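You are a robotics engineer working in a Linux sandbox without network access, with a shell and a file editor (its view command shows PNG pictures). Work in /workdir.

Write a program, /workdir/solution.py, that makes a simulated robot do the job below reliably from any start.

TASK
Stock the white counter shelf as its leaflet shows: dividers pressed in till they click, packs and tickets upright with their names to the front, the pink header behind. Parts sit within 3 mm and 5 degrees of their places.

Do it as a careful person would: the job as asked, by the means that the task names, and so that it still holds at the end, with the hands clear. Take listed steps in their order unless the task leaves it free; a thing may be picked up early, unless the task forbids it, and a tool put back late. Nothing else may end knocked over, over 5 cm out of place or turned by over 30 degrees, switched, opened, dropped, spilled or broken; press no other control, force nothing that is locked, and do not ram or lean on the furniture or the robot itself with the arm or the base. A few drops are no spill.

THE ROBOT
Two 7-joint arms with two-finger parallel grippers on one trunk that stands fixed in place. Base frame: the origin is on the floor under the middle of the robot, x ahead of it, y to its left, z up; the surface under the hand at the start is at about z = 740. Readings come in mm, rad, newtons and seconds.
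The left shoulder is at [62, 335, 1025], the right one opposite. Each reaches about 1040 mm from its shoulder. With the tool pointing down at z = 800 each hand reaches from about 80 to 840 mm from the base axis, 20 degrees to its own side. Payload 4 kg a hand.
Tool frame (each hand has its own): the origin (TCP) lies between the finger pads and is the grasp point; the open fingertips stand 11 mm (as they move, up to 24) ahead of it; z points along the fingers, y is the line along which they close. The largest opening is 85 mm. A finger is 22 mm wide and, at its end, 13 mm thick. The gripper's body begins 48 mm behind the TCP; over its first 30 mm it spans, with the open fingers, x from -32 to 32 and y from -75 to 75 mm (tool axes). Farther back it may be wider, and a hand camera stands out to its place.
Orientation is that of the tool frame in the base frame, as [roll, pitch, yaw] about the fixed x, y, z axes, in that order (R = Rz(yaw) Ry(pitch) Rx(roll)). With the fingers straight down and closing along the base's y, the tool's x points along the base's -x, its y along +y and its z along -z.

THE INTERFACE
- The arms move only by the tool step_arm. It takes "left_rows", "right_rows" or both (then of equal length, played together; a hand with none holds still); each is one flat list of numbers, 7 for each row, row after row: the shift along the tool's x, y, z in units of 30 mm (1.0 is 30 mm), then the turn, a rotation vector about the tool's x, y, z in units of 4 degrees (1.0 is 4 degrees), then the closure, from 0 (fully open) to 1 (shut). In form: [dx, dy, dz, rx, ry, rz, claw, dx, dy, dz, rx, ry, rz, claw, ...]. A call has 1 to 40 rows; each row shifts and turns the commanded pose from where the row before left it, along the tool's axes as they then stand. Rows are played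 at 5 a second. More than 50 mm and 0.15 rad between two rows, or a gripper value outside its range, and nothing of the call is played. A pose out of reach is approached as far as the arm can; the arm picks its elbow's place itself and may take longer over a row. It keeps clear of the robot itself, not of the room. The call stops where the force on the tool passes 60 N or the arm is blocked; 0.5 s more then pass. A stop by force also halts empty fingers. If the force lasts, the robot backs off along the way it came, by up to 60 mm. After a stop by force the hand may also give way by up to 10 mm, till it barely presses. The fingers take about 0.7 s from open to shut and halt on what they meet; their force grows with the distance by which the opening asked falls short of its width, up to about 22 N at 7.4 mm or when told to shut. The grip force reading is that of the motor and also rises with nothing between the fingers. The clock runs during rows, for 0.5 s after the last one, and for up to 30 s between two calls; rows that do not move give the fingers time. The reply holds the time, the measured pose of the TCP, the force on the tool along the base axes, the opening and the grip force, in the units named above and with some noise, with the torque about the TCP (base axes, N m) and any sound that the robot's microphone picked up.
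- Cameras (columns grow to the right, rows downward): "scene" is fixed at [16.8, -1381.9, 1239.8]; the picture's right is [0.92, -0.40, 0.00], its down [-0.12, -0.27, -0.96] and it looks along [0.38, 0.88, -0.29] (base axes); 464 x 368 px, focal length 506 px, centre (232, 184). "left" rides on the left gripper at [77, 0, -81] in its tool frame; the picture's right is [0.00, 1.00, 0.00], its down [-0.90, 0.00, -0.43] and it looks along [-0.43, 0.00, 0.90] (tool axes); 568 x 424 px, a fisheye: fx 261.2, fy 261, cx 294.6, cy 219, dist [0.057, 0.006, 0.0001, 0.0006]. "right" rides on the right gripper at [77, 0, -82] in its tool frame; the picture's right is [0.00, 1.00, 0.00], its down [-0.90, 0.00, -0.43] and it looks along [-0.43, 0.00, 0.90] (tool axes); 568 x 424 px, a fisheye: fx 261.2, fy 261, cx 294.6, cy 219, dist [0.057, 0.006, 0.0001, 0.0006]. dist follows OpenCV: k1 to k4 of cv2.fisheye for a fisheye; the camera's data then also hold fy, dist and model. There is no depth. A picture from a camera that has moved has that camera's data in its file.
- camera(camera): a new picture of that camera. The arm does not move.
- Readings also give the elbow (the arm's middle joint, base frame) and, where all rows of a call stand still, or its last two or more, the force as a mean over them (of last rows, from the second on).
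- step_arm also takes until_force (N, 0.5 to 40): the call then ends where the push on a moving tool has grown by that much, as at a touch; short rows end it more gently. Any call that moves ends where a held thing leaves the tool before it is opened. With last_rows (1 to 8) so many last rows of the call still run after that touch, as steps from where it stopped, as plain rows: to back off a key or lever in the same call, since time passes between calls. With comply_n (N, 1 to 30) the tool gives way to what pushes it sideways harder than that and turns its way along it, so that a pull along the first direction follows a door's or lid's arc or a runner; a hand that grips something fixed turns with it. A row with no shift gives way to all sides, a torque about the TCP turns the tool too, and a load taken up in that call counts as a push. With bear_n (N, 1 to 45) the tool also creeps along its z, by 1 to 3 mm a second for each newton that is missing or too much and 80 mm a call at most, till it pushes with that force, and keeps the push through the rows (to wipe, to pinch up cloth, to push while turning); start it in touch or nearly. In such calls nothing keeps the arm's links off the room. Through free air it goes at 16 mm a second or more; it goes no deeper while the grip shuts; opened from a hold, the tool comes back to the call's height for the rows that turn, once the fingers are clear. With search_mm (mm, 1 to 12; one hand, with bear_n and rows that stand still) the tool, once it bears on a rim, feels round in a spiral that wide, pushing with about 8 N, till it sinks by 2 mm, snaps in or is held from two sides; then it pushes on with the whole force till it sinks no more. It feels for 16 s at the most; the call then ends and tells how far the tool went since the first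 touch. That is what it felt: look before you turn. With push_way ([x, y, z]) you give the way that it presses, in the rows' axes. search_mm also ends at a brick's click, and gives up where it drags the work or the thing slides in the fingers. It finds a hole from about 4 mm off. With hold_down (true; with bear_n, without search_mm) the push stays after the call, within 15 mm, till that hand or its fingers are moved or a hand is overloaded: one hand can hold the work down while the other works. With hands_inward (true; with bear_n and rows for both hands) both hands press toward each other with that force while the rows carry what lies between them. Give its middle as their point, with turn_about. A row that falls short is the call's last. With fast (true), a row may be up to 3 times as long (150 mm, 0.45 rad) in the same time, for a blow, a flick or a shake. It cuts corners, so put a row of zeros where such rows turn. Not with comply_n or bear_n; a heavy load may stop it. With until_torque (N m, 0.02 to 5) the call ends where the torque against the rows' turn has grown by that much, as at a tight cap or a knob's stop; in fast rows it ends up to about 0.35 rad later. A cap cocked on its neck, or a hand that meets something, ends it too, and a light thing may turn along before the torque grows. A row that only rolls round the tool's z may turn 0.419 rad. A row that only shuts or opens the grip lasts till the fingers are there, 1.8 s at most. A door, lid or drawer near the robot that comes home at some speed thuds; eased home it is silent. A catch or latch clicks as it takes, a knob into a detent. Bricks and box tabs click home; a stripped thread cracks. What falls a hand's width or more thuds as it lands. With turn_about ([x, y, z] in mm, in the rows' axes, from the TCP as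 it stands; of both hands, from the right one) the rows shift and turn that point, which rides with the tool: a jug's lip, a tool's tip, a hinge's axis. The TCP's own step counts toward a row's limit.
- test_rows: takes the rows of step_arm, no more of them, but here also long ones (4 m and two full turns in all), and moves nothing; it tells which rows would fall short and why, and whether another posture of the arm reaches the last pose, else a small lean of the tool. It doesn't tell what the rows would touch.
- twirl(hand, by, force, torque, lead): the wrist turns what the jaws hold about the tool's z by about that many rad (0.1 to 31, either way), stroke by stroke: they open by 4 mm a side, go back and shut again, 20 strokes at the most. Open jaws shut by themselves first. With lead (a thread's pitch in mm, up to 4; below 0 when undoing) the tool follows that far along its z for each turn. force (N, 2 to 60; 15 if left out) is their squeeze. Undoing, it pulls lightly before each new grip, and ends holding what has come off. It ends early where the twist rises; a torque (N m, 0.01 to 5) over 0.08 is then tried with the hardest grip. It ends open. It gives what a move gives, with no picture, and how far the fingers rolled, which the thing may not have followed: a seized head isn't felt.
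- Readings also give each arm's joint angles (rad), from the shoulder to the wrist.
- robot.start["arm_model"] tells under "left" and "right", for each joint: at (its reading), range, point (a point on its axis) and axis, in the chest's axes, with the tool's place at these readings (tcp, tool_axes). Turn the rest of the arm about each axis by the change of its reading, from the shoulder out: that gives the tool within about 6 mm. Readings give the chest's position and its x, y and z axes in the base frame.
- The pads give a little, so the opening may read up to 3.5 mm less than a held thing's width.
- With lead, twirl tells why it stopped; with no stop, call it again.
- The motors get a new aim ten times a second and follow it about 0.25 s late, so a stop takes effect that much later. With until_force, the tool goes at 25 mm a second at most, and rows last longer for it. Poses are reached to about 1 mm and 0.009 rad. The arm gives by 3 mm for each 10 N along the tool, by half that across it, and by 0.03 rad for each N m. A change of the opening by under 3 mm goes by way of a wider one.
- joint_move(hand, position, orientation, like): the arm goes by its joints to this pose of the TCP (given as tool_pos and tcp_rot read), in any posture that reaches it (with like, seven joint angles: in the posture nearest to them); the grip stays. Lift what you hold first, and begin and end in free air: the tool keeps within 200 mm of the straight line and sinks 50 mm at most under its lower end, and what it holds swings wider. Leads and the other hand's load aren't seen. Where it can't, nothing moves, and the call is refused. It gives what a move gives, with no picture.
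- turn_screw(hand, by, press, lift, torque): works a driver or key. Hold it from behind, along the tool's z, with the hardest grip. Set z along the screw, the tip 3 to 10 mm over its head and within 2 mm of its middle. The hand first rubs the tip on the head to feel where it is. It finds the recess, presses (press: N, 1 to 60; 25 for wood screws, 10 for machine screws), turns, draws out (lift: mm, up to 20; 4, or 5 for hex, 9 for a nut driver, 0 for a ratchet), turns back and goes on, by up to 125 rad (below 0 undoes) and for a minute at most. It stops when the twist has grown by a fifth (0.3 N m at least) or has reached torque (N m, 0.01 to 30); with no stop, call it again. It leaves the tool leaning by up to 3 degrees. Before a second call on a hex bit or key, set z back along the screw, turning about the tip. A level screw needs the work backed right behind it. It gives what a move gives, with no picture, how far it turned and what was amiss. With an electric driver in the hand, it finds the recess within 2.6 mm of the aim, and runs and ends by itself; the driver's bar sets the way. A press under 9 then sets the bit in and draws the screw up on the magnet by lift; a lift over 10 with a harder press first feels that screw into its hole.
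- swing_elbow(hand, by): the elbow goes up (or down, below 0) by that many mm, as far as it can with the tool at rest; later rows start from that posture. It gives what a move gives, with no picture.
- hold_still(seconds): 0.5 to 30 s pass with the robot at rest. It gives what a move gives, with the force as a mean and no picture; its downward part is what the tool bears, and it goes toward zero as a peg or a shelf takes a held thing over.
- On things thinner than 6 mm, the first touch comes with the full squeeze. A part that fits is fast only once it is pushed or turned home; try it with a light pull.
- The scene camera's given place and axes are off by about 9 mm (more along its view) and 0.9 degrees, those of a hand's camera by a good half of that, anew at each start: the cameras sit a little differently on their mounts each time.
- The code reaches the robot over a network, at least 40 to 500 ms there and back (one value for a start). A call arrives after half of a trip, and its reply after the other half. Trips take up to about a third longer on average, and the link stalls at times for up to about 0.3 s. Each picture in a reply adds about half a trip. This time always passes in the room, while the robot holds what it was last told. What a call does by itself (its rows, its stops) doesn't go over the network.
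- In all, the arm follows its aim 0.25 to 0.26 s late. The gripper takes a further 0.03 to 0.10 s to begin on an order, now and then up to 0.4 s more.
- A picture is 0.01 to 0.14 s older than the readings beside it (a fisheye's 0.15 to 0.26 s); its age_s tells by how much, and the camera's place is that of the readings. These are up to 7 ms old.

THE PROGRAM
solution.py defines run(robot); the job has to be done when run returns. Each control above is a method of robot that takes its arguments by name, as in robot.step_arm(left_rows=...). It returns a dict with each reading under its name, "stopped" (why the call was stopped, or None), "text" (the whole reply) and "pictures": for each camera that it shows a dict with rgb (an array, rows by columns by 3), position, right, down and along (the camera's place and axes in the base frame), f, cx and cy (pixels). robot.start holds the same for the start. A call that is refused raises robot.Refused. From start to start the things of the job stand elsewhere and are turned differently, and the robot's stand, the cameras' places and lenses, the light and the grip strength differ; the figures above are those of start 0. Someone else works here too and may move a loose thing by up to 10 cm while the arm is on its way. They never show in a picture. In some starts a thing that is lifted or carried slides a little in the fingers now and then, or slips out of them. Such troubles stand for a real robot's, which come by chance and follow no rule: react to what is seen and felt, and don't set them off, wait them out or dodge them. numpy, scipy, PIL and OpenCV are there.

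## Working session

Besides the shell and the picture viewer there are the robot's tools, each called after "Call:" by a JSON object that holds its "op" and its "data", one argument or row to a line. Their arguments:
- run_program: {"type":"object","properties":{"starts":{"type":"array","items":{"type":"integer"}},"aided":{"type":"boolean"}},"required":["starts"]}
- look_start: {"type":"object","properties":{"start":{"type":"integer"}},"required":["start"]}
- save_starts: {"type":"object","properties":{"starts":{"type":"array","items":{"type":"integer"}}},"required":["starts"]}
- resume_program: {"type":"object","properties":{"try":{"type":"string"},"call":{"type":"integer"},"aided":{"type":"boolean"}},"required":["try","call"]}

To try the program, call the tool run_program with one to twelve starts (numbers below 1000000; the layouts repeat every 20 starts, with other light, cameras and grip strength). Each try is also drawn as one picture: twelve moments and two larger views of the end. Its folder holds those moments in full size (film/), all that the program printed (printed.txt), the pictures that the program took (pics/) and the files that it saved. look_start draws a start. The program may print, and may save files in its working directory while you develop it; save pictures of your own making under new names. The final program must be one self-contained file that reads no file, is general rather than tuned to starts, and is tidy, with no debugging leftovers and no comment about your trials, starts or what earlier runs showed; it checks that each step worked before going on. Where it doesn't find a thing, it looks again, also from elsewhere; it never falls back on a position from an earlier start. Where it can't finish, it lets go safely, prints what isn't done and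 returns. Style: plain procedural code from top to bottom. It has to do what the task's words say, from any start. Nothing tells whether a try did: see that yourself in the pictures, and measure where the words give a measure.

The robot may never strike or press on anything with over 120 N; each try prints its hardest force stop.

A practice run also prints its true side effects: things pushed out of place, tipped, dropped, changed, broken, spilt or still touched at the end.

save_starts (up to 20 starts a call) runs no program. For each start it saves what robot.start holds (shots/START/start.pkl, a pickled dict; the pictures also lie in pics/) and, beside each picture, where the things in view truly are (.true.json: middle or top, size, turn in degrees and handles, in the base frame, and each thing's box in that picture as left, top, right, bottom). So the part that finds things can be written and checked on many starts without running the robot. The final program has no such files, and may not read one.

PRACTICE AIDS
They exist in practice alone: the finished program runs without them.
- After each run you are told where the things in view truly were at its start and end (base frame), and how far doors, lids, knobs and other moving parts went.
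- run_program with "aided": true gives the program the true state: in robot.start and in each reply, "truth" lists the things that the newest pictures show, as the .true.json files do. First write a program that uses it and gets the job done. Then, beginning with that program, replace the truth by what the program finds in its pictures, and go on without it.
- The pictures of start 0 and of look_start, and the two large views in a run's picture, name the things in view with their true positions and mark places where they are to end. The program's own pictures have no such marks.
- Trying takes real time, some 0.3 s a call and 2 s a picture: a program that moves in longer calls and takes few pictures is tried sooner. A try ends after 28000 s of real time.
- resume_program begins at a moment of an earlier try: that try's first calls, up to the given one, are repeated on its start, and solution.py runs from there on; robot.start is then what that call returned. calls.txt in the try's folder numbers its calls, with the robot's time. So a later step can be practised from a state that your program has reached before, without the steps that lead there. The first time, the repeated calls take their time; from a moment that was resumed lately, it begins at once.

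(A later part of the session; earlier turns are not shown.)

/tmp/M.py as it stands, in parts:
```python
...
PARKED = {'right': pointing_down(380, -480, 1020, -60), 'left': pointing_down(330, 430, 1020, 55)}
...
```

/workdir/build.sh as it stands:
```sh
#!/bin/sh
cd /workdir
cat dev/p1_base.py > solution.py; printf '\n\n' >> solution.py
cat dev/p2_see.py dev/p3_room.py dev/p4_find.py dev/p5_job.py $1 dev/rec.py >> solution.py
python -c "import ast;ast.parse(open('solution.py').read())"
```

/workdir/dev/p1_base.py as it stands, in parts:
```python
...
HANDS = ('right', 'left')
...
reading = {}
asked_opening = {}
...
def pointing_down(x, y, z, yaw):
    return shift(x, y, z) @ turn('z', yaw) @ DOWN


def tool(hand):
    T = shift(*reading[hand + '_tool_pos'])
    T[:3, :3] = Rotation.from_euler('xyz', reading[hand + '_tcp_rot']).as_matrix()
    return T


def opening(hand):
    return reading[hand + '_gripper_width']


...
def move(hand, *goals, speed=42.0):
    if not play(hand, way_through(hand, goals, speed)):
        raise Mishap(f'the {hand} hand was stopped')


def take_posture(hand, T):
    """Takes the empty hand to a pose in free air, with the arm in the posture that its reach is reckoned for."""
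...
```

```bash
cd /workdir; sed -n 1,330p dev/p5_job.py
```

```text
# Gripping.

# For each kind: the turn that lays the fingers' line across the part, its width there, the room that the
# open fingers may leave, and places for the TCP in the part's frame with the tool's lean, the best first.
GRIPS = {'divider': (90, 3.0, (20, 11), [(0, 0, 22, 0), (0, 20, 22, 0), (0, -20, 22, 0), (0, 0, 22, 15), (0, 0, 22, -15)]),
         'pack': (0, 43.5, (18, 10, 5), [(0, 0, 38, 0), (18, 0, 38, 0), (-18, 0, 38, 0), (0, 0, 38, 15), (0, 0, 38, -15)]),
         'ticket': (90, 56.0, (9,), [(0, -3.5, 18, 0), (0, -3.5, 27, 0), (0, -8, 18, 0)]),
         'header': (0, 4.0, (20,), [(0, 0, 24, 0), (0, 0, 24, 15), (0, 0, 24, -15)])}
# How far from its middle a fallen part may be taken so that there is room for the other hand.
ASIDE = {'divider': (40, 29, 50), 'pack': (26,), 'ticket': (0,), 'header': (50, 72)}
HOVER = {'divider': 40, 'pack': 36, 'ticket': 36, 'header': 44}


def has_fallen(pose):
    return upward_axis(pose)[2] == 0


def upright_grips(kind):
    """Ways to hold a part from its top. A grip has the tool's pose in the part's frame, and the reverse once it is held."""
    across, width, spares, points = GRIPS[kind]
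    grips = []
    for (i, (x, y, z, lean)), (j, spare), half in product(enumerate(points), enumerate(spares), (0, 180)):
        T = shift(x, y, z) @ turn('z', across + half) @ DOWN @ turn('y', lean * (-1 if half else 1))
        grips.append({'pose': T, 'held': inv(T), 'width': width, 'opening': width + spare, 'slack': 0, 'cost': 0.3 * i + 0.15 * j})
    return grips


def side_grips(kind, pose, offsets):
    """Ways to take a fallen part across its height, rather with the fingers level, to which the part then turns.

    At a thin part the fingertips go down to what it lies on."""
    up, width, grips = upward_axis(pose), SIZE[kind][2], []
    along, lean = np.cross(up, [0, 0, 1]), np.arctan2(pose[2, 2], pose[2, :3] @ up)
    thickness, length = abs(up) @ CORE[kind], abs(along) @ CORE[kind]
    for k, frame in enumerate([twist(np.r_[0, 0, 0, along * lean]), np.eye(4)]):
        level = (box_corners(kind, inv(frame)) @ up).min() - 1 if thickness < 10 else thickness / 2 - 20
        for (i, offset), spare, side, half in product(enumerate(offsets), (12, 6), (-1, 1), (-1, 1)):
            T = shift(*up * (level + fingertip(width + spare)) + along * side * offset * (length > 50))
            T[:3, :3] = np.c_[along * half, [0, 0, half], -up]
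            grips.append({'pose': frame @ T, 'held': inv(T), 'width': width, 'opening': width + spare,
                          'slack': (4 + 14 * abs(lean)) * (thickness < 10), 'cost': 0.2 * i + 0.6 * (spare < 12) + 1.5 * k})
    return grips


def usable_grips(hand, part, pose, offsets):
    """The grips that this hand can reach and has room for with the part in this pose, each with a score."""
    kind, others, usable = part['kind'], all_but(part), []
    for grip in side_grips(kind, pose, offsets) if has_fallen(pose) else upright_grips(kind):
        T = pose @ grip['pose']
        if tilt(T) > 125 and reaches(hand, T, T @ shift(z=-HOVER[kind])):
            room = min(room_for(width, [T @ shift(z=-grip['slack'] - fingertip(width) + fingertip(grip['opening']))], others)
                       for width in (grip['opening'], grip['width']))
            failures = sum(max(apart(T, blocked)) < 5 for blocked in part['blocked'])
            score = min(room, 4) + 0.02 * min(room, 30) + 5 - grip['cost'] - 0.002 * abs(wrist_turn(hand, T)) - 2 * failures
            if room > -2 and score > 0:
                usable.append({**grip, 'hand': hand, 'score': score})
    return usable


def next_grip(part, pose):
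    """The best grip for the part's next step, with the goal, or None.

    The right hand takes an upright part for its seat; the left hand takes a fallen one, without a goal, to pass it over."""
    if has_fallen(pose):
        choices = [(grip['score'], grip, None) for grip in usable_grips('left', part, pose, ASIDE[part['kind']])]
    else:
        choices = []
        for grip, seat in product(usable_grips('right', part, pose, None), seats(part)):
            end = seat @ inv(grip['held'])
            if reaches('right', end, shift(z=30) @ end):
                before, after = wrist_turn('right', pose @ grip['pose']), wrist_turn('right', end)
                choices.append((grip['score'] - 0.002 * abs(after) - 0.0002 * abs(after - before), grip, seat))
    return max(choices, key=lambda choice: choice[0])[1:] if choices else None


def best_fit(part, views, guesses, give, within=4, about=None):
    """The best of the fine fits from several guesses; the first has a small lead."""
    fits = [fit_part(part, views, guess, give, all_but(part), within, about) for guess in guesses]
    note('fits', np.array([f[1] for f in fits]))
    return max(fits, key=lambda fit: fit[1] + 0.08 * (fit is fits[0]))


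def look_before_grip(hand, part, grip):
    """Brings the open hand just over the part and measures where it is now."""
    kind = part['kind']
    make_way_for(hand)
    set_opening(hand, grip['opening'])
    for _ in range(3):
        before = part['pose']
        travel(hand, before @ grip['pose'] @ shift(z=-HOVER[kind]))
        views, across = [look(hand)], (before @ grip['pose'])[:2, 0 if kind == 'ticket' else 1]
        guesses = [shift(*across * step) @ before for step in (0, 3, -3)]
        if kind == 'pack':
            pose, quality = fit_part(part, views, before, ON_THE_LEVEL, all_but(part))
        elif kind == 'header' and not has_fallen(before):
            pose, quality = best_fit(part, views, guesses, [0.7, 5, 0, 0, 0, 0.05], about=before)
        else:
            pose, quality = best_fit(part, views, guesses, ON_THE_LEVEL)
        score = contrast(colour_maps(colours_of(part), views, all_but(part)), kind, pose[None])[0]
        note('hover', name(part), (inv(before) @ pose)[:3, 3], heading(inv(before) @ pose), quality, score, truth_error(part, pose))
        if quality < 0.5:
            raise Mishap(f'the {name(part)} is not where it was')
        part['pose'] = pose
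        if max(apart(pose, before)) < 3.5:
            return


def holds(hand, width):
    return max(0.5 * width, width - 5) < opening(hand) < width + 4


def check_held(part):
    part['pose'] = tool(part['hand']) @ part['held']
    if not holds(part['hand'], part['width']):
        raise Mishap(f'the {name(part)} is not in the fingers')


def close_on(hand, part, grip):
    """Goes the last way to the grip and shuts the fingers; gives the part's pose in the tool frame."""
    T = part['pose'] @ grip['pose']
    if not feel(hand, T, 5, 2 if grip['slack'] else 4):
        settle(hand, T)
    elif apart(tool(hand), T)[0] > grip['slack'] + 1:
        part['blocked'].append(T)
        raise Mishap(f'the fingers met something at the {name(part)}')
    off = inv(tool(hand)) @ T
    set_opening(hand, 0)
    note('closed', name(part), hand, off[:3, 3], opening(hand), reading[hand + '_ft_force'])
    if not holds(hand, grip['width']):
        part['blocked'].append(T)
        set_opening(hand, min(opening(hand) + 9, grip['opening']))
        raise Mishap(f'the fingers missed the {name(part)}')
    return twist([off[0, 3], 0, off[2, 3], 0, rotvec(off)[1], 0]) @ grip['held']


def pick_up(part, grip, goal):
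    hand = grip['hand']
    look_before_grip(hand, part, grip)
    part.update(held=close_on(hand, part, grip), hand=hand, goal=goal, width=grip['width'],
                sure=tilt(part['pose']) < 0.5, pressed=False)
    check_held(part)


def carry(part, goal):
    move(part['hand'], *route(part, goal), speed=30)
    check_held(part)


def let_go(part):
    """Opens the fingers a little and draws them back off the part."""
    check_held(part)
    hand, part['hand'] = part['hand'], None
    set_opening(hand, part['width'] + (4.5 if part['kind'] == 'pack' else 9))
    move(hand, tool(hand) @ shift(z=-38), speed=6)


def set_down(part, pose):
    """Lowers the part until it stands; it may have slid down in the fingers on its way."""
    hand, aim = part['hand'], pose @ inv(part['held'])
    if not feel(hand, shift(z=13) @ aim, 5, 3):
        settle(hand, shift(z=13) @ aim, 0.6)
    touched = feel(hand, shift(z=-7) @ aim, 3, 1)
    gap = tool(hand)[2, 3] - aim[2, 3]
    note('set down', touched, (inv(pose) @ tool(hand) @ part['held'])[:3, 3], truth_error(part, pose))
    if not touched or gap > 22:
        raise Mishap(f'the {name(part)} does not stand where it should')
    part['held'] = inv(tool(hand)) @ shift(z=-gap) @ tool(hand) @ part['held']
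    let_go(part)


def free_poses(part):
    """Poses in which the part would rest on the bare table within easy reach of the next hand; near and roomy ones first."""
    kind, heights, found = part['kind'], skyline(all_but(part)), []
    spots = lattice(work_area, 15)
    spots = spots[abs(norm(spots[:, :2] - SHOULDER['left' if has_fallen(part['pose']) else 'right'][:2], axis=1) - 490) < 190]
    for angle, margin in product((0, 30, -30, 60, -60, 90, -90), (32, 14)):
        rest = turn('z', angle) @ shift(*-part['pose'][:3, 3]) @ levelled(part['pose'])
        rest = shift(z=-bottom(kind, rest)) @ rest
        free = spots[beneath(heights, box_corners(kind, rest), margin)[tuple(map_cells(spots).T)] < 1]
        found += [(norm(spot - part['pose'][:3, 3]) + 0.3 * abs(angle) - 8 * margin, shift(*spot) @ rest) for spot in free]
    return [pose for _, pose in sorted(found, key=lambda item: item[0])[:400:2]]


def free_goal(part, grips):
    """One of these grips with a pose on the table that it can bring the part to, for a better grip there; or None."""
    for goal in free_poses(part) if grips else []:
        for grip in grips:
            T = goal @ inv(grip['held'])
            if reaches(grip['hand'], T, shift(z=40) @ T) and room_for(grip['opening'], [shift(z=7) @ T], all_but(part)) > 0:
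                if next_grip(part, goal):
                    return grip, goal
                break
    return None


def choose_free_goal(part):
    """Gives the held part a goal on the table, from where it can be taken anew."""
    choice = free_goal(part, [{'hand': part['hand'], 'held': part['held'], 'opening': part['width'] + 9}])
    if not choice:
        raise Mishap(f'there is no room for the {name(part)}')
    part.update(goal=choice[1], sure=False)


def put_aside(part):
    """Sets the part down on the table; one that did not stand upright before is then looked at anew."""
    carry(part, shift(z=25) @ part['goal'])
    set_down(part, part['goal'])
    if not part['sure']:
        find_again(part)


def drag(part, way):
    """Presses the shut fingertips lightly on the part's top and draws it along."""
    middle = part['pose'][:2, 3]
    points = apply(part['pose'], np.concatenate([lattice(b, 4) for b in BOXES[part['kind']]]))
    height = points[norm(points[:, :2] - middle, axis=1) < 15, 2].max() + fingertip(0)
    choices = [(-1, None, None)]
    for hand, yaw in product(HANDS, range(0, 360, 45)):
        T = pointing_down(*middle, height, heading(shelf['pose']) + yaw)
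        room = room_for(0, [shift(*fraction * way) @ T for fraction in (0, 0.5, 1)], all_but(part))
        if room > 0 and reaches(hand, T, shift(*way) @ T, shift(z=30) @ T):
            choices.append((min(room, 8) + 3 * (hand == 'right') + (yaw % 90 == 0) - abs(wrist_turn(hand, T)) / 160, hand, T))
    _, hand, top = max(choices, key=lambda choice: choice[0])
    if not hand:
        raise Mishap(f'no hand can get at the {name(part)}')
    make_way_for(hand)
    set_opening(hand, 0)
    travel(hand, shift(z=14) @ top)
    settle(hand, shift(z=14) @ top)
    if not feel(hand, shift(z=-10) @ top, 2.5, 2):
        raise Mishap(f'the {name(part)} is not where it was')
    start = tool(hand)
    take(robot.step_arm(**{hand + '_rows': rows_through(hand, way_through(hand, [shift(*way) @ start], 3))}, bear_n=3, comply_n=8))
    note('dragged', name(part), way, (start - top)[:3, 3], (tool(hand) - start)[:3, 3], reading[hand + '_ft_force'], truth_now(part))
    move(hand, shift(z=25) @ tool(hand), speed=6)
    part['pose'] = shift(*way) @ part['pose']


def way_out(part):
    """The shift over the table that takes the part into the open without running it into anything, or None.

    A standing card cannot be drawn along, a standing divider only lengthwise."""
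    kind, pose = part['kind'], part['pose']
    solid = (skyline(all_but(part)) > bottom(kind, pose) - TABLE + 4).astype(np.uint8)
    gaps = MAP_CELL * (cv2.distanceTransform(1 - solid, cv2.DIST_L2, 3) - cv2.distanceTransform(solid, cv2.DIST_L2, 3))
    points = apply(pose, frame_of(centred(*SIZE[kind]), 6))
    angles = range(0, 360, 30) if kind == 'pack' or tilt(pose) > 10 else (90, 270) * (kind == 'divider')
    choices = []
    for angle, length in product(angles, (12, 24, 40, 60)):
        way = length * turn('z', heading(pose) + angle)[:3, 0]
        passed = gaps[tuple(map_cells(points + np.linspace(0, 1, 21)[:, None, None] * way).T)].clip(max=30).T
        end = (pose[:3, 3] + way)[:2]
        astray = norm(end - end.clip(*work_area[:, :2]))
        if passed.min() > min(passed[0].min(), 6) - 4:
            choices.append((passed[-1].min() + passed[-1].mean() - 0.1 * length - 0.7 * astray, way))
    return max(choices, key=lambda choice: choice[0])[1] if choices else None


def take_hold(part):
    """Picks the part up for its next step or else for a better spot on the table; a hemmed-in part is first drawn out."""
    pose, aside = part['pose'], ASIDE[part['kind']]
    choice = next_grip(part, pose) if has_fallen(pose) or tilt(pose) < (0.5 if part['kind'] == 'pack' else 45) else None
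    if not choice:
        grips = [grip for hand in HANDS for grip in usable_grips(hand, part, pose, (0, aside[0] / 2) + aside)]
        choice = free_goal(part, sorted(grips, key=lambda grip: -grip['score'])[:24])
    way = way_out(part) if not choice or len(part['blocked']) > 1 else None
    if way is not None:
        part['blocked'].clear()
        drag(part, way)
        find_again(part)
    elif choice:
        pick_up(part, *choice)
    else:
        raise Mishap(f'no hand can take the {name(part)}')


def offer(part):
    """Holds the part out with the left hand, leaning toward the right one; gives the grip that this can take."""
    left = inv(part['held'])
    grips = sorted(upright_grips(part['kind']), key=lambda grip: grip['cost'] - min(apart(grip['pose'], left)[0], 58))
    grips = [grip for grip in grips if np.allclose(grip['pose'][:3, 3], grips[0]['pose'][:3, 3]) and grip['cost'] == grips[0]['cost']]
    pose = shift(max(420, shelf['pose'][0, 3] - 140), -20, TABLE + 110)
    carry(part, shift(*(pose - part['pose'])[:3, 3]) @ part['pose'])
    for height, azimuth in product((110, 150, 200), (0, -20, 20, -40, 40)):
        ways = apply(turn('z', azimuth), [[0, -1, -1], [0, 1, -1]])
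        pose[2, 3], pose[:3, :3] = TABLE + height, Rotation.align_vectors(unit(ways), [left[:3, 2], [0, 0, -1]])[0].as_matrix()
        for grip in sorted(grips, key=lambda grip: abs(wrist_turn('right', pose @ grip['pose']))):
            tools = pose @ left, pose @ grip['pose']
            if room_for(FULL_OPENING, tools, all_but(part)) > 12 and all(map(reaches, ('left', 'right'), tools)) and can_move('left', tools[0]):
                move('left', tools[0], speed=25)
                check_held(part)
                if can_move('right', tools[1] @ shift(z=-80), tools[1]):
                    note('meeting', pose[:3, 3], azimuth, grip['pose'][:3, 3], wrist_turn('left', tools[0]), wrist_turn('right', tools[1]))
                    return grip
    raise Mishap(f'the hands cannot pass the {name(part)}')


def hand_over(part):
    """Passes a fallen part from the left hand to the right, which takes it by its top and turns it upright."""
    make_way_for('left')
    wound_up.add('left')
    grip = offer(part)
    set_opening('right', grip['opening'])
    clear = part['pose'] @ grip['pose'] @ shift(z=-80)
    travel('right', clear)
    wound_up.add('right')
    try:
        held = close_on('right', part, grip)
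    except Mishap:
        set_opening('right', grip['opening'])
        move('right', clear, speed=15)
        raise
    set_opening('left', part['width'] + 12)
    part.update(hand='right', held=held, width=grip['width'])
    move('left', tool('left') @ shift(z=-80), speed=12)
    make_way_for('right')
    check_held(part)
    T = tool('right')
    move('right', pointing_down(*T[:3, 3], heading(T)), speed=25)
    check_held(part)
    if part['kind'] == 'pack':
        choose_free_goal(part)
    else:
        part['goal'] = min(seats(part), key=lambda seat: abs(wrist_turn('right', seat @ inv(held))))


# Stocking the shelf.
```

```bash
cd /workdir; sed -n 331,630p dev/p5_job.py; cat dev/rec.py
```

```text
# How far above its seat a part may come to rest on a rim, and where round the seat the mouth is felt for.
RIM = {'divider': 17.0, 'ticket': 11.0, 'header': 16.0}
FEELING = [(0, 0), (0, -1), (0, 1), (1.2, 0), (-1.2, 0), (0, 0), (0, 2), (0, -2), (2.4, 0), (-2.4, 0), (0, 3.2), (0, -3.2)]
PACK_SHORT = 6.0
# The tool's pose in a pack's frame when both fingertips push on its front.
PUSHING = shift(0, -22, -18) @ turn('x', 18) @ turn('z', -90) @ DOWN @ shift(-11, 0, -fingertip(26))
ATTEMPTS, ROUNDS = 4, 3


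def seats(part):
    """The poses in which a part is where it belongs."""
    seat = shelf['pose'] @ shift(*part['place'])
    return [seat, seat @ HALF_TURN] if part['kind'] in ('divider', 'header') else [seat]


def nearest_seat(part, pose=None):
    return min(seats(part), key=lambda seat: apart(seat, part['pose'] if pose is None else pose)[1])


def is_in_shelf(part):
    return bool(part['place']) and apart(part['pose'], nearest_seat(part))[0] < 15


def in_place(part):
    """Whether the part is at its seat; each time that it has been set right, it is given more of the tolerance."""
    distance, angle = apart(part['pose'], nearest_seat(part))
    limit = np.clip(1.4 + 0.4 * part['looks'], 1.8, 2.8)
    return not part['hand'] and distance < limit and angle < limit + 1.7 and (part['kind'] != 'divider' or has_clicked())


def has_clicked():
    """A divider snaps into its groove, and pops when it comes loose again."""
    sounds = ' '.join(heard)
    return sounds.rfind('snap') > sounds.rfind('pop')


def give_way(hand):
    """The shift that takes the tool off what it rubs against at its side."""
    force = np.multiply(reading[hand + '_ft_force'], [1, 1, 0])
    return shift(*unit(force) * min(0.45 * norm(force), 2) * (norm(force) > 2.3))


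def put_in_slot(part):
    """Lowers a divider, ticket or header into its groove or slot, feeling for the mouth."""
    kind, hand, seat = part['kind'], part['hand'], nearest_seat(part, part['goal'])
    back, right = shelf['pose'][:3, 1], shelf['pose'][:3, 0]
    middle, rim = shift(*0.5 * back * (kind == 'ticket')) @ seat @ inv(part['held']), RIM[kind]
    carry(part, shift(z=rim + 19) @ shift(*-8 * back * (kind == 'divider')) @ seat)
    settle(hand, shift(z=rim + 19) @ middle)
    middle = give_way(hand) @ middle
    settle(hand, shift(z=rim + 19) @ middle)
    if feel(hand, shift(z=rim + 3) @ middle, 4, 1.5) and not has_clicked():
        rim = max(rim, (tool(hand) - middle)[2, 3])
        move(hand, shift(z=4) @ tool(hand), speed=6)
    for du, dv in FEELING[:None if kind == 'header' else 6]:
        middle = give_way(hand) @ middle
        if not has_clicked():
            aim = shift(*du * right + dv * back) @ middle
            settle(hand, shift(z=rim + 3) @ aim, 0.6)
            feel(hand, shift(z=-5) @ aim, 3.5, 0.8)
        gap = touched = (tool(hand) - middle)[2, 3]
        note('mouth', name(part), du, dv, gap, (inv(shelf['pose']) @ tool(hand) @ part['held'])[:3, 3] - part['place'], reading[hand + '_ft_force'], truth_error(part, seat))
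        if kind == 'divider' and 2 < gap < 15 and not has_clicked():
            feel(hand, shift(z=-gap - 5) @ tool(hand), 8, 0.8)
        elif kind == 'ticket' and gap > 4:
            take(robot.step_arm(**{hand + '_rows': rows_through(hand, [tool(hand)] * 3)}, bear_n=4, search_mm=3))
        gap = (tool(hand) - middle)[2, 3]
        note('  then', gap, (inv(shelf['pose']) @ tool(hand) @ part['held'])[:3, 3] - part['place'], truth_error(part, seat))
        if (gap < 7.5 or has_clicked()) if kind == 'divider' else -2.8 < gap < max(RIM[kind] - 2.5, rim - RIM[kind] + 3, touched - 7):
            let_go(part)
            return part.update(pose=seat)
        if gap < 0:
            middle = shift(*2.5 * back * (1 if kind == 'ticket' else -1)) @ middle
        rim = np.clip(touched, rim, RIM[kind] + 19)
        move(hand, shift(z=rim + 4 - gap) @ tool(hand), speed=6)
        check_held(part)
    raise Mishap(f'the {name(part)} did not go in')


def awaits_press(part):
    distance, angle = apart(part['pose'], nearest_seat(part))
    return part['kind'] == 'divider' and not part['pressed'] and distance < 8 and angle < 5


def press_home(part):
    """Presses a divider down with the shut fingertips, a little harder each time, till it has clicked."""
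    hand, seat, part['pressed'] = 'right', nearest_seat(part), True
    tops = [each @ shift(z=SIZE['divider'][2] / 2 + fingertip(0)) @ DOWN for each in seats(part)]
    top = min(tops, key=lambda T: abs(wrist_turn(hand, T)))
    make_way_for(hand)
    set_opening(hand, 0)
    travel(hand, shift(z=12) @ top)
    for force in (4, 7, 10, 14):
        if not has_clicked():
            play(hand, way_through(hand, [shift(z=-12) @ top], 0.8), until_force=force)
            note('pressed', force, (tool(hand) - top)[2, 3], has_clicked(), truth_error(part, seat))
            move(hand, shift(z=12) @ top, speed=6)
    if not has_clicked():
        raise Mishap('the divider has not clicked')
    part['pose'] = seat


def put_in_lane(part):
    """Brings a pack in over the lane's front and stands it short of its seat, to leave room for the rear finger."""
    hand, seat, lift = part['hand'], seats(part)[0], shift(z=26)
    before, short = seat @ shift(y=-108 - part['place'][1]), seat @ shift(y=-PACK_SHORT)
    carry(part, lift @ before)
    settle(hand, lift @ before @ inv(part['held']), 1.2)
    if feel(hand, lift @ short @ inv(part['held']), 7, 5):
        move(hand, lift @ before @ inv(part['held']), speed=15)
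        raise Mishap(f'the {name(part)} met something')
    set_down(part, short)


def stands_near(part):
    off = inv(nearest_seat(part)) @ part['pose']
    return part['kind'] == 'pack' and (abs(off[:3, 3]) < [8, 13, 2]).all() and tilt(off) < 5 and abs(heading(off)) < 10


def set_right(part):
    """A pack that stands short of its seat is pushed, low on its front; any other near it is drawn there by its top."""
    seat = seats(part)[0]
    du, dv = (inv(seat) @ part['pose'])[:2, 3]
    before = seat @ shift(y=dv - 7) @ PUSHING
    if abs(du) < 1.3 + abs(dv) / 6 and dv < 1 and room_for(26, [before], all_but(part)) > -1:
        push_home(part, before)
    else:
        drag(part, seat[:3, :2] @ [-du, -1.3 * dv])
    part['pose'] = seat


def push_home(part, before):
    hand, seat = 'right', seats(part)[0]
    make_way_for(hand)
    set_opening(hand, 26)
    travel(hand, shift(z=25) @ before)
    stuck = feel(hand, before, 5, 5)
    for short in (1.2, 0.3):
        if not stuck and (inv(seat) @ tool(hand) @ inv(PUSHING))[1, 3] < -0.9:
            stuck = feel(hand, seat @ shift(y=-short) @ PUSHING, 6, 1.5)
    note('pushed', name(part), stuck, (inv(seat) @ tool(hand) @ inv(PUSHING))[:3, 3], truth_error(part, seat))
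    move(hand, shift(z=max(0, (tool(hand) - before)[2, 3])) @ before, shift(z=70) @ before, speed=15)
    if stuck:
        raise Mishap(f'the fingers met something at the {name(part)}')


def follow_shelf(views):
    """The shelf stands loose; if it has been nudged, what is in it has gone along."""
    pose, quality = fit_shelf(views, shelf['pose'], parts)
    note('shelf check', (inv(shelf['pose']) @ pose)[:2, 3], heading(inv(shelf['pose']) @ pose), quality)
    if quality > 0.6:
        for part in parts:
            if is_in_shelf(part):
                part['pose'] = pose @ inv(shelf['pose']) @ part['pose']
        shelf['pose'] = pose


def measure_at_seat(part, views):
    """A pack may be shifted on its lane's floor, a card may lean in its slot. Gives the pose and how sure it is."""
    seat = nearest_seat(part)
    foot = seat @ shift(z=-SIZE[part['kind']][2] / 2)
    if part['kind'] == 'pack':
        pose, quality = best_fit(part, views, [seat @ shift(y=dv) for dv in (0, -4, 4, -8)], [3, 3, 0, 0, 0, 0.05], about=foot)
    else:
        guesses = [foot @ turn('x', lean) @ inv(foot) @ seat for lean in (0, -2, 2, -4, 4, -6, 6)]
        pose, quality = best_fit(part, views, guesses, [1, 0.7, 0, 0.05, 0, 0.01], within=2, about=foot)
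        quality = print_match(part, pose, views, unseen=quality * (part['kind'] == 'header'))
    note('measure', name(part), (inv(seat) @ pose)[:3, 3], np.degrees(rotvec(inv(seat) @ pose)), quality, 'TRUE', truth_error(part, seat))
    return pose, quality


def inspect(part):
    """Measures how the shelf stands and how the part sits in it; for a divider its click tells more."""
    x, y, z = nearest_seat(part)[:3, 3]
    make_way_for('right')
    views = [view_from('right', x - 35, y + dy, z - TABLE + 85, -25) for dy in (-75, 45)]
    follow_shelf(views)
    part['looks'] += 1
    if part['kind'] != 'divider':
        part['pose'], quality = measure_at_seat(part, views)
        if quality < 0.4:
            raise Mishap(f'the {name(part)} is not seen in its place')
    part['done'] = in_place(part)


def advance(part):
    """Takes the next step that brings the part toward its seat."""
    if not part['hand']:
        step = inspect if in_place(part) else set_right if stands_near(part) else press_home if awaits_press(part) else take_hold
    elif part['goal'] is None:
        step = hand_over
    elif apart(part['goal'], seats(part)[0])[0] > 20:
        step = put_aside
    else:
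        step = put_in_lane if part['kind'] == 'pack' else put_in_slot
    step(part)


def raise_hands():
    for hand in HANDS:
        if tool(hand)[2, 3] < TABLE + 140:
            play(hand, way_through(hand, [shift(z=TABLE + 140 - tool(hand)[2, 3]) @ tool(hand)], 15))


def recover(part):
    """After a mishap: a part that is still held is set down to be taken anew, any other is looked for."""
    hand = part['hand']
    if hand:
        set_opening(hand, 0)
        part['pose'] = tool(hand) @ part['held']
        if not holds(hand, part['width']):
            note('DROPPED', name(part), part['pose'][:3, 3], opening(hand), truth_now(part))
            part['hand'] = None
    for each in HANDS:
        if each != part['hand'] and not asked_opening[each]:
            set_opening(each, opening(each) + 8)
    raise_hands()
    if not part['hand']:
        find_again(part)
    elif part['kind'] not in IN_RACKS or part['goal'] is None:
        check_held(part)
        choose_free_goal(part)


def release(part):
    """Lowers a part that cannot be put in onto whatever is below it, and lets go."""
    hand, part['hand'] = part['hand'], None
    with suppress(Mishap, robot.Refused):
        feel(hand, shift(z=TABLE - tool(hand)[2, 3]) @ tool(hand), 4, 4)
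    with suppress(Mishap, robot.Refused):
        set_opening(hand, opening(hand) + 9)
        raise_hands()


def put_in(part):
    """Tries to bring one part to its seat, whatever happens on the way."""
    heard.clear()
    part.update(done=False, looks=0, pressed=False)
    for _ in range(ATTEMPTS):
        try:
            if part['mishaps']:
                recover(part)
            for _ in range(20):
                advance(part)
                if part['done']:
                    return part.update(mishaps=0)
        except (Mishap, robot.Refused) as mishap:
            print(f'Trying again: {mishap}.')
            note('MISHAP', mishap)
        part['mishaps'] += 1
    if part['hand']:
        release(part)


def stock(kind):
    """Puts in all parts of a kind: the rear places first, and of these the one whose part stands nearest.

    A part that gives trouble waits till the others are out of its way."""
    for _ in range(ROUNDS):
        waiting = [part for part in parts if part['kind'] == kind and not part['done']]
        while waiting:
            taken = [part['place'] for part in parts if is_in_shelf(part)]
            free = [part['place'] if is_in_shelf(part) else next(place for place in places_of(part) if place not in taken)
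                    for part in waiting]
            distances = norm(apply(inv(shelf['pose']), [part['pose'][:3, 3] for part in waiting]) - [60, -160, 0], axis=1)
            k = min(range(len(waiting)), key=lambda k: (-free[k][1], distances[k]))
            waiting[k]['place'] = free[k]
            put_in(waiting.pop(k))


def check_all():
    """Looks over the stocked shelf, and sees to any part that later work has disturbed."""
    views = views_by_shelf('right', [(-60, y, 165, -20) for y in (-150, -50, 50, 150)])
    follow_shelf(views)
    for part in parts:
        if part['done'] and part['kind'] != 'divider':
            pose, quality = measure_at_seat(part, views)
            distance, angle = apart(pose, nearest_seat(part))
            if quality < 0.35 or distance > 2.4 or angle > 4:
                put_in(part)


def run(the_robot):
    global robot
    robot = the_robot
    reading.update(robot.start)
    try:
        survey()
        for kind in ('divider', 'pack', 'ticket', 'header'):
            stock(kind)
        check_all()
        travel('right', PARKED['right'])
    except (Mishap, robot.Refused) as mishap:
        print(f'Stopped: {mishap}.')
    undone = [name(part) for part in parts if not part['done']]
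    print('Not done: ' + (', '.join(undone) or 'the whole job') if undone or not parts else 'The shelf is stocked.')


# ---- development recorder (not part of the final program) ----
import pickle as _pickle, traceback as _tb, builtins as _b
_LOG = []
_TXT = []
def note(*a):
    _TXT.append('[%d] ' % (len(_LOG) - 1) + ' '.join(str(np.round(x, 2).tolist()) if isinstance(x, (np.ndarray, float, np.floating)) else str(x) for x in a))
def truth_error(part, pose):
    """truth minus belief, in the believed frame"""
    for m, kw, r in reversed(_LOG[-3:]):
        c = [t for t in r.get('truth', []) if part['kind'] in t['name'] and (part['kind'] in ('divider', 'header') or part['colour'] in t['name'])]
        if c:
            t = min(c, key=lambda t: norm(np.subtract(t['centre'], pose[:3, 3])))
            d = apply(inv(pose), t['centre'])
            return 'T%s y%.0f t%s' % (np.round(d, 1).tolist(), (t['yaw'] - heading(pose) + 90) % 180 - 90, t['tilt'])
    return 'T?'
def truth_now(part):
    for m, kw, r in reversed(_LOG[-3:]):
        c = [t for t in r.get('truth', []) if part['kind'] in t['name'] and (part['kind'] in ('divider', 'header') or part['colour'] in t['name'])]
        if c:
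            t = min(c, key=lambda t: norm(np.subtract(t['centre'], part['pose'][:3, 3])))
            return 'NOW %s yaw %s tilt %s' % (t['centre'], t['yaw'], t['tilt'])
    return 'NOW ?'
import time as _time
class _Rec:
    def __init__(self, r):
        self._r = r; self.start = r.start; self.Refused = r.Refused
        _LOG.append(('start', {}, r.start))
    def __getattr__(self, name):
        def f(**kw):
            try:
                out = getattr(self._r, name)(**kw)
            except self._r.Refused as e:
                _LOG.append((name, kw, {'refused': str(e)})); note('REFUSED', name, e); raise
            _LOG.append((name, kw, out))
            extra = [l for l in out['text'].split('\n') if not l.startswith(('t:', 'left', 'right', 'chest', 'taken', 'stops so far', 'stopped in'))]
            if name != 'test_rows' and (extra or out.get('stopped')) and not (not extra and 'changed by as much' in out['stopped']): note('   >>', (out.get('stopped') or '')[:90], [e[:120] for e in extra])
            return out
        return f
_run = run
def run(robot):
    t0 = _time.time()
    try:
        _run(_Rec(robot))
    except Exception:
        _TXT.append(_tb.format_exc()); print(_tb.format_exc()[-700:])
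    finally:
        note('END real', _time.time() - t0, 'cpu', _time.process_time(), 'sim', reading.get('t'))
        _pickle.dump(_LOG, open('log.pkl', 'wb')); open('notes.txt', 'w').write('\n'.join(_TXT) + '\n')
```

```bash
cd /workdir; cat dev/x10.py; cat dev/xlib.py; cat tools/lib.py; ls runs | tail -30; ls runs/017_start18
```

```text
# dev: try a grip across a pack's width, and dragging flat things by their top
def truths(word):
    d = {}
    for m, kw, r in _LOG:
        for t in r.get('truth', []):
            d[t['name'], tuple(t['centre'])] = t
    return [t for t in d.values() if word in t['name']]
def now(word, near):
    for m, kw, r in reversed(_LOG):
        c = [t for t in r.get('truth', []) if word in t['name'] and norm(np.subtract(t['centre'], near)) < 90]
        if c:
            return min(c, key=lambda t: norm(np.subtract(t['centre'], near)))
def tpose(t):
    return shift(*t['centre']) @ turn('z', t['yaw'])
def best(T):
    return min([T, T @ turn('z', 180)], key=lambda T: abs(wrist_turn('right', T)))
def drag_test(word, near, ways):
    for way, force in ways:
        look('right')
        t = now(word, near); near = t['centre']
        set_opening('right', 0)
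        T = pointing_down(near[0], near[1], near[2] + 24.3 + 25 + 30 * (word == 'pack'), bearing('right', shift(*near)) + 180)
        move('right', shift(z=30) @ tool('right'), shift(z=60) @ T, T)
        feel('right', shift(z=-35) @ T, 3, 2)
        a = tool('right')
        take(robot.step_arm(right_rows=rows_through('right', way_through('right', [shift(*way) @ a], 4)), bear_n=force))
        f = reading['right_ft_force']; b = tool('right')
        move('right', shift(z=40) @ b)
        look('right')
        u = now(word, near)
        print(word, 'drag', way, force, 'from', t['centre'], t['yaw'], t['tilt'], 'to', u['centre'], u['yaw'], u['tilt'], 'tool', a[:3, 3].round(1), b[:3, 3].round(1), f)
def run(the_robot):
    global robot
    robot = the_robot
    reading.update(robot.start)
    get_ready()
    for h in HANDS: look(h)
    move('left', PARKED['left'])
    h = 'right'
    t = min(truths('pack'), key=lambda t: norm(np.subtract(t['centre'], (412, -422, 776))))
    drag_test('pack', t['centre'], [(tpose(t)[:3, 0] * 5, 2), (tpose(t)[:3, 0] * -5, 4), (tpose(t)[:3, 1] * 8, 2), (tpose(t)[:3, 1] * -8, 5)])
    move(h, shift(z=100) @ tool(h))
    for word, kind in (('divider', 'divider'), ('ticket', 'ticket')):
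        t = min(truths(word), key=lambda t: t['centre'][1])
        g = upright_grips(kind)[0]
        T = best(tpose(t) @ g['pose'])
        set_opening(h, g['opening'])
        move(h, shift(z=100) @ T, shift(z=40) @ T); feel(h, T, 5, 3); set_opening(h, 0)
        spot = (385, -300) if kind == 'divider' else (360, 40)
        G = shift(*spot, 800) @ turn('z', -90 if kind == 'ticket' else 0)
        held = inv(T) @ tpose(t)
        G = min([G, G @ HALF_TURN], key=lambda G: abs(wrist_turn(h, G @ inv(held))))
        move(h, shift(z=90) @ T, shift(z=50) @ G @ inv(held))
        move(h, G @ (turn('y', 40) if kind == 'divider' else turn('x', 35)) @ inv(held))
        set_opening(h, g['width'] + 25)
        move(h, shift(z=70) @ tool(h))
        move(h, pointing_down(*spot, 900, 0))
        drag_test(word, (*spot, 750), [((0, 20, 0), 2), ((0, -20, 0), 5), ((-12, 0, 0), 3)])
        move(h, shift(z=100) @ tool(h))
import numpy as np, pickle, time
from scipy.spatial.transform import Rotation as Rot
DOWN=np.diag([-1.,1.,-1.])
def Rz(a): return Rot.from_euler('z',a,degrees=True).as_matrix()
def Ry(a): return Rot.from_euler('y',a,degrees=True).as_matrix()
def Rx(a): return Rot.from_euler('x',a,degrees=True).as_matrix()
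S={}
LOG=[]
def init(robot):
    S['robot']=robot; S['r']=robot.start; S['claw']={'left':0.,'right':0.}
    S['cmd']={h:pose(h) for h in('left','right')}
def pose(h):
    r=S['r']; return np.array(r[h+'_tool_pos'],float),Rot.from_euler('xyz',r[h+'_tcp_rot']).as_matrix()
def rows_to(h,p,R,claw,step=40,ang=0.13):
    p0,R0=S['cmd'][h]
    rv=Rot.from_matrix(R0.T@R).as_rotvec()
    n=max(1,int(np.ceil(max(np.linalg.norm(p-p0)/step,np.linalg.norm(rv)/ang))))
    rows=[];Rc=R0
    for i in range(n):
        rows.append(list(Rc.T@(p-p0)/n/30)+list(np.degrees(rv)/n/4)+[claw])
        Rc=Rc@Rot.from_rotvec(rv/n).as_matrix()
    return rows
def call(h,rows,**kw):
    r=S['robot'].step_arm(**{h+'_rows':[float(x) for row in rows for x in row]},**kw); S['r']=r; return r
def rep(h,tag):
    r=S['r'];q,Q=pose(h);p,R=S['cmd'][h]
    print(tag,h,q.round(1),'err',(q-p).round(1),np.degrees(Rot.from_matrix(Q@R.T).as_rotvec()).round(2),'F',r[h+'_ft_force'],'T',r[h+'_wrist_torque'],'w',r[h+'_gripper_width'],'g',r[h+'_grasp_force'],'t',r['t'],r['stopped'],[l for l in r['text'].split('\n') if not l.startswith(('t:','left_','right_','chest'))])
def move(h,p,R=None,claw=None,step=40,still=3,**kw):
    p=np.array(p,float)
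    if R is None: R=S['cmd'][h][1]
    if claw is None: claw=S['claw'][h]
    S['claw'][h]=claw
    rows=rows_to(h,p,R,claw,step)+[[0]*6+[claw]]*still
    for i in range(0,len(rows),40):
        r=call(h,rows[i:i+40],**kw)
        if r['stopped']: break
    S['cmd'][h]=(p,R)
    rep(h,'move')
    if r['stopped']: S['cmd'][h]=pose(h)
    return r
def still(h,n=2,claw=None,**kw):
    if claw is not None: S['claw'][h]=claw
    r=call(h,[[0]*6+[S['claw'][h]]]*n,**kw); rep(h,'still'); return r
def snap(h,tag=''):
    r=S['robot'].camera(camera=h)
    LOG.append(dict(tag=tag,hand=h,pic=r['pictures'][h],reply={k:v for k,v in r.items() if k!='pictures'},last={k:v for k,v in S['r'].items() if k!='pictures'}))
    return r
def campose(eye,target,up=(0,0,1),flip=False):
    """tool pose that puts the camera at eye, looking at target; picture down ~ up vector"""
    eye=np.array(eye,float);a=np.array(target,float)-eye;a/=np.linalg.norm(a)
    d=np.array(up,float);d=d-a*(a@d);d/=np.linalg.norm(d)
    C=np.c_[np.cross(d,a),d,a]
    T=np.array([[0,1,0],[-.9026,0,-.4305],[-.4305,0,.9026]]).T
    R=C@T.T; R=Rot.from_matrix(R).as_matrix()
    return eye-R@np.array([77,0,-81.]),R
def dump():
    pickle.dump(LOG,open('log.pkl','wb'))
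import sys,types,pickle,os
sys.path.insert(0,'/workdir/tools')
from ld import *
from mont import mont
import cv2
def module(parts=('p1_base','p2_see')):
    M=types.ModuleType('M'); src='\n\n'.join(open(f'/workdir/dev/{p}.py').read() for p in parts)
    open('/tmp/M.py','w').write(src); exec(compile(src,'/tmp/M.py','exec'),M.__dict__); M.note=lambda *a:None; M.truth_error=M.truth_now=lambda *a:''; return M
class Fake:
    def __init__(s,r): s.r=r
    def camera(s,camera): return s.r
def views_of(M,L):
    V=[]
    M.wood_tone.clear()
    for h in M.HANDS: M.mount[h]=np.eye(4)
    for i,(m,kw,r) in enumerate(L):
        if 'right_tool_pos' in r: M.reading.clear(); M.reading.update(r)
        if m=='camera' and kw['camera']!='scene':
            M.robot=Fake(r); v=M.look(kw['camera']); v['i']=i; v['truth']=r.get('truth'); V.append(v)
    return V
def all_truth(L):
    d={}
    for m,kw,r in L:
        for t in r.get('truth',[]): d[(t['name'],tuple(t['centre']))]=t
    return list(d.values())
def draw(M,v,pts,scale=1.5,col=(0,0,255),im=None,r=.9):
    if im is None: im=cv2.resize(v['picture']['rgb'][...,::-1],None,fx=scale,fy=scale,interpolation=cv2.INTER_CUBIC)
    for p in (M.project(v,pts) if pts.shape[1]==3 else pts):
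        if abs(p).max()<3000: cv2.circle(im,tuple(np.round(((p+.5)*scale-.5)*16).astype(int).tolist()),int(r*16),col,-1,cv2.LINE_AA,4)
    return im
SURVEY=['008_start%d'%s for s in(14,15,22,33,39,45,48,52)]
np.set_printoptions(suppress=True,linewidth=200,precision=3)
ALL=('p1_base','p2_see','p3_room','p4_find','p5_job')
def tpart(M,t):
    n=t['name'];k=[k for k in('pack','divider','ticket','header') if k in n]
    if not k: return None
    k=k[0];c=n.split()[0] if k!='divider' else 'black'
    z=t['centre'][2]-(.25 if k=='pack' else 0)
    return dict(kind=k,colour=c,pose=M.shift(t['centre'][0],t['centre'][1],z)@M.turn('z',t['yaw']),place=None,hand=None)
def scene(M,run,upto=64):
    """survey views, calibrated; the shelf pose; true parts"""
    L=load(run)
    if run.startswith('008'): upto=len(L)
    V=views_of(M,L[:upto]); f=f'/workdir/runs/{run}/cal.pkl'
    if not os.path.exists(f):
        t=[t for t in L[0][2]['truth'] if 'shelf' in t['name']][0]
        S=M.shift(*t['centre'][:2],740)@M.turn('z',t['yaw'])@M.shift(y=2)
        for h,n in(('left',3),('right',5)):
            vs=[v for v in V[2:] if v['hand']==h][:n]
            for _ in range(2): S,q=M.fit_shelf(vs,S,calibrate=True)
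        pickle.dump((S,dict(M.mount)),open(f,'wb'))
    S,mt=pickle.load(open(f,'rb'));M.mount.update(mt)
    for v in V: v.pop('clear',None)
    P=[p for p in (tpart(M,t) for t in all_truth(L[:upto])) if p]
    return V,S,P
RUNS=SURVEY+['014_start%d'%s for s in(7,6,3,1)]
def state(M,run):
    """views, calibrated mounts from the notes, shelf"""
    import re,ast
    L=load(run);V=views_of(M,L)
    for line in open(f'/workdir/runs/{run}/notes.txt'):
        m=re.match(r'\[\d+\] shelf (left|right) (\[.*?\]) (\S+) (\S+) (\[.*?\]) (\[.*?\])',line)
        if m and float(m[4])>.74:
            T=M.twist(np.r_[ast.literal_eval(m[5]),np.array(ast.literal_eval(m[6]))/1000]);M.mount[m[1]]=T
            S=M.shift(*ast.literal_eval(m[2]),740)@M.turn('z',float(m[3]))
    M.mount['left']=np.eye(4)
    for v in V: v.pop('clear',None)
    for _ in range(2): M.leftq=M.fit_shelf(V[2:5],S,calibrate=True,doubt=0.5)[1]
    for v in V: v.pop('clear',None)
    M.shelf['pose']=S;M.fixtures[1:]=M.shelf,M.find_leaflet(V[:10])
    return L,V,S
def crop(M,v,pose,kind,scale=3,half=(75,55),outline=True,extra=None):
    c=M.project(v,pose[None,:3,3])[0]
    pts,_=M.outline(kind,M.apply(M.inv(pose),M.eye(v)[:3,3]),4)
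    im=draw(M,v,M.apply(pose,pts) if outline else np.zeros((0,3)),scale=scale,r=.8)
    if extra is not None: im=cv2.resize((255*extra).astype(np.uint8),im.shape[1::-1])[...,None].repeat(3,2)
    im=cv2.copyMakeBorder(im,600,600,600,600,0);x,y=(c*scale+600).astype(int);a,b=int(half[0]*scale),int(half[1]*scale)
    return im[y-b:y+b,x-a:x+a]
def world(M,run):
    """the surveyed world of a run, without pictures"""
    f=f'/workdir/runs/{run}/world.pkl'
    if not os.path.exists(f):
        L,V,S=state(M,run);P=pickle.load(open(f'/workdir/runs/{run}/parts.pkl','rb'))
        pickle.dump((S,M.fixtures[2],P,{k:v for k,v in L[59][2].items() if k!='pictures'} | {k:v for k,v in L[58][2].items() if k!='pictures'}),open(f,'wb'))
    S,leaf,P,r=pickle.load(open(f,'rb'))
    M.shelf['pose']=S;M.fixtures[1:]=M.shelf,leaf;M.parts[:]=P;M.reading.update(r)
    for p in P: p.update(blocked=[],mishaps=0);M.fixtures.extend(M.rack_for(p,p['pose']))
    mm=np.array([t['pose'][:3,3] for t in P+[M.shelf]]);M.work_area[:]=M.box(mm[:,0].min()+20,S[0,3]+70,mm[:,1].min(),mm[:,1].max(),740,740)
    return S,P
015_start2
015_start4
015_start5
015_start6
016_start0
016_start1
016_start10
016_start14
016_start17
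016_start2
016_start24
016_start26
016_start3
016_start5
016_start8
016_start9
017_start10
017_start12
017_start15
017_start16
017_start18
017_start19
017_start2
017_start26
017_start4
017_start7
017_start8
017_start9
018_start0
019_start0
calls.txt
film
film.png
log.pkl
notes.txt
parts.pkl
pics
printed.txt
small.pkl
solution.py
world.pkl
```

```bash
cd /workdir; grep -n "" runs/017_start18/notes.txt | sed -n 40,110p | cut -c1-220; sed -n 100,135p runs/017_start18/calls.txt | cut -c1-150
```

```text
40:[89] fits [1.0, 0.43, 0.49]
41:[89] hover divider [0.09, -0.41, 0.0] -0.07 1.0 0.65 T[0.7, 0.9, 0.0] y-0 t0
42:[92] closed divider right [0.3, -0.34, 0.5] 3.2 [-0.2, -0.3, 0.5]
43:[92] route divider [379.08, -160.55] 40.0 46.0 46.0
44:[93]    >> stopped in row 17 (right hand): the held thing left the tool; the commanded pose is now th []
45:[93] MISHAP the part slipped out of the fingers
46:[94] DROPPED divider [379.02, -159.86, 806.7] 0.1 NOW [374.0, -125.0, 744.0] yaw 89.0 tilt 96
47:[105] neighbours []
48:[105] match divider False [372.95, -136.93, 766.0] 97.09 0.0 0.44 0.26 [0.69, 0.68, 0.69, 0.69]
49:[105] match divider True [373.74, -124.18, 744.44] 88.52 97.73 0.86 0.93 [1.79, 1.22, 1.79, 1.22]
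50:[105] again divider [373.74, -124.18, 744.44] 88.52 97.73 0.9 T[0.5, -0.3, -0.7] y0 t96
51:[109] fits [0.88, 0.88, 0.89]
52:[109] hover divider [-0.04, -1.83, 0.34] 0.01 0.88 0.87 T[0.6, 1.5, -1.1] y1 t96
53:[112] closed divider left [-0.46, -0.49, 1.55] 52.4 [-1.6, 2.6, 8.5]
54:[112] route divider [379.08, -86.33] 40.0 46.0 46.0
55:[117] meeting [420.0, -20.0, 850.0] 0 [0.0, 20.0, 22.0] -132.58 -38.23
56:[122] closed divider right [-0.4, -0.62, 0.06] 3.7 [0.1, -2.5, -0.5]
57:[126] route divider [420.68, -35.15] 46.0 46.0 46.0
58:[135] mouth divider 0 0 1.44 [0.62, -0.82, 1.38] [-0.7, -0.5, 0.5] T[1.2, 0.9, 1.0] y-1 t1
59:[135]   then 1.44 [0.62, -0.82, 1.38] T[1.2, 0.9, 1.0] y-1 t1
60:[140]    >> stopped in row 20 (right hand): the force on the tool changed by as much as was asked; the ['heard: snap']
61:[140] pressed 4 -0.18 True T[1.2, -0.1, 0.0] y-1 t0
62:[145] shelf check [0.06, 0.11] 0.04 0.94
63:[149] fits [0.99, 0.58, 0.47]
64:[149] hover divider [0.29, 0.79, 0.0] 0.3 0.99 0.75 T[173.3, -160.8, 11.0] y27 t0
65:[153] closed divider right [0.35, -0.05, 0.3] 3.5 [-0.2, -0.7, 0.2]
66:[153] route divider [379.08, -101.17] 40.0 46.0 46.0
67:[167] mouth divider 0 0 21.6 [-0.27, -3.48, 21.64] [1.8, 0.0, 0.0] T[-97.1, 0.2, 0.0] y-1 t0
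68:[167]   then 21.6 [-0.27, -3.48, 21.64] T[-97.1, 0.2, 0.0] y-1 t0
69:[171] mouth divider 0 -1 22.9 [-0.2, -5.2, 22.96] [-0.8, 0.6, 1.2] T[-97.1, 0.2, 0.0] y-1 t0
70:[171]   then 22.9 [-0.2, -5.2, 22.96] T[-97.1, 0.2, 0.0] y-1 t0
71:[176] mouth divider 0 1 6.0 [0.53, -2.39, 6.04] [0.3, 0.0, 0.4] T[-97.1, 0.2, 0.0] y-1 t0
72:[177]    >> stopped in row 12 (right hand): the force on the tool changed by as much as was asked; the ['heard: snap']
73:[177]   then 1.8 [0.82, -1.1, 1.94] T[-97.1, 0.2, 0.0] y-1 t0
74:[183] shelf check [-0.03, 0.12] 0.01 0.94
75:[186] hover white pack [-0.38, 0.34, 0.0] -0.1 0.88 0.81 T[0.8, 0.1, 0.2] y-0 t0
76:[191] closed white pack right [-0.1, 0.22, -0.15] 43.7 [0.0, -0.1, -0.3]
77:[191] route white pack [393.79, -145.7] 40.0 40.0 40.0
78:[200] set down True [-0.1, -0.0, -0.2] T[0.4, 0.1, 0.2] y0 t0
79:[206] pushed white pack False [0.98, -0.5, 1.1] T[0.4, 0.1, 0.2] y-1 t0
80:[211] shelf check [0.07, -0.13] 0.02 0.99
81:[211] fits [0.81, 0.81, 0.47, 0.46]
82:[211] measure white pack [-0.68, -0.83, 0.0] [0.0, 0.0, -0.76] 0.81 TRUE T[0.3, 0.2, 0.2] y-1 t0
83:[214] hover yellow pack [-0.77, 1.46, 0.0] 0.06 0.76 0.66 T[-0.1, -0.4, 0.2] y-0 t0
84:[216] closed yellow pack right [-0.13, 0.22, 0.05] 43.4 [0.2, 0.1, 2.1]
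85:[216] route yellow pack [393.79, -41.79] 40.0 46.0 46.0
86:[224] set down True [-0.52, -0.04, 0.9] T[-0.7, -0.7, 0.2] y-1 t1
87:[231] pushed yellow pack False [-0.29, -0.67, 0.16] T[-0.7, -0.7, 0.2] y0 t0
88:[236] shelf check [0.01, -0.07] -0.03 0.97
89:[236] fits [0.81, 0.81, 0.47, 0.45]
90:[236] measure yellow pack [-1.5, -1.41, 0.0] [0.0, 0.0, 0.23] 0.81 TRUE T[-0.7, -0.7, 0.2] y0 t0
91:[240] hover black pack [0.01, -0.24, 0.0] 0.23 0.73 0.49 T[0.8, 0.3, 0.2] y-0 t0
92:[243] closed black pack right [0.27, 0.16, 0.65] 43.6 [-0.1, 0.2, 0.6]
93:[243] route black pack [408.49, -353.53] 40.0 40.0 40.0
94:[248] set down True [-0.08, 0.36, 0.4] T[1.3, 0.5, 0.2] y0 t0
95:[254] pushed black pack False [0.27, -0.73, 0.64] T[1.3, -0.5, 0.2] y-1 t0
96:[259] shelf check [-0.18, -0.22] -0.05 0.94
97:[259] fits [0.7, 0.69, 0.46, 0.47]
98:[259] measure black pack [-0.24, -0.76, 0.0] [0.0, 0.0, 0.15] 0.7 TRUE T[1.5, -0.1, 0.2] y-0 t0
99:[263] hover blue pack [0.3, -0.03, 0.0] 0.3 0.9 0.76 T[0.9, 0.4, 0.2] y-1 t0
100:[265] closed blue pack right [0.05, -0.52, -0.15] 43.8 [-0.6, -0.1, 1.2]
101:[265] route blue pack [408.49, -323.84] 40.0 40.0 40.0
102:[272] set down True [-0.28, 0.54, 0.2] T[0.4, 0.7, 0.2] y-0 t0
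103:[279] pushed blue pack False [0.52, -0.28, -0.44] T[0.5, -0.3, 0.2] y1 t0
104:[284] shelf check [0.16, 0.09] 0.01 0.98
105:[284] fits [0.9, 0.9, 0.45, 0.44]
106:[284] measure blue pack [-0.95, -1.4, 0.0] [0.0, 0.0, 0.01] 0.9 TRUE T[0.3, -0.4, 0.2] y1 t0
107:[287] hover blue pack [0.66, -0.74, 0.0] -0.12 0.89 0.78 T[0.6, 0.0, 0.2] y-1 t0
108:[289] closed blue pack right [0.13, 0.45, 0.45] 43.8 [0.8, 0.3, 0.0]
109:[289] route blue pack [393.79, 136.35] 40.0 40.0 40.0
110:[299] set down True [-0.34, -0.39, 6.2] T[0.8, -0.4, 0.2] y-0 t0
100 310.2 s step_arm
101 310.5 s camera
102 315.7 s step_arm
103 315.9 s camera
104 321.2 s step_arm
105 321.4 s camera
106 329.2 s step_arm
107 330.6 s step_arm
108 338.1 s step_arm
109 338.4 s camera
110 343.8 s step_arm
111 345.2 s step_arm
112 346.9 s step_arm
113 354.0 s step_arm
114 354.2 s test_rows
115 363.0 s step_arm
116 367.2 s step_arm
117 367.5 s test_rows
118 369.2 s step_arm
119 376.2 s step_arm
120 381.4 s step_arm
121 382.8 s step_arm
122 384.4 s step_arm
123 385.7 s step_arm
124 388.7 s step_arm
125 396.6 s step_arm
126 400.5 s step_arm
127 404.8 s step_arm
128 406.3 s step_arm
129 407.7 s step_arm
130 409.1 s step_arm
131 410.5 s step_arm
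132 413.7 s step_arm
133 415.0 s step_arm
134 421.3 s step_arm
135 422.9 s step_arm
```

```bash
cd /workdir; cat > dev/x11.py <<'E'


def run(the_robot):
    global robot
    robot = the_robot
    reading.update(robot.start)
    for h in HANDS:
        asked_opening[h] = opening(h) if h == 'left' else 0
    def show(tag):
        print(tag, reading['t'], tool('left')[:3, 3].round(1), reading['left_joint angles'], reading['left_elbow'])
    show('before')
    take_posture('left', PARKED['left'])
    show('after')
    print(reading['text'][-400:])
    move('left', pointing_down(450, 250, 900, 200), pointing_down(450, 250, 900, 60))
    show('swing')
    move('left', pointing_down(450, 250, 900, -40))
    show('swing')
    take_posture('left', PARKED['left'])
    show('again')
E
./build.sh dev/x11.py
```

```text
(no output)
```

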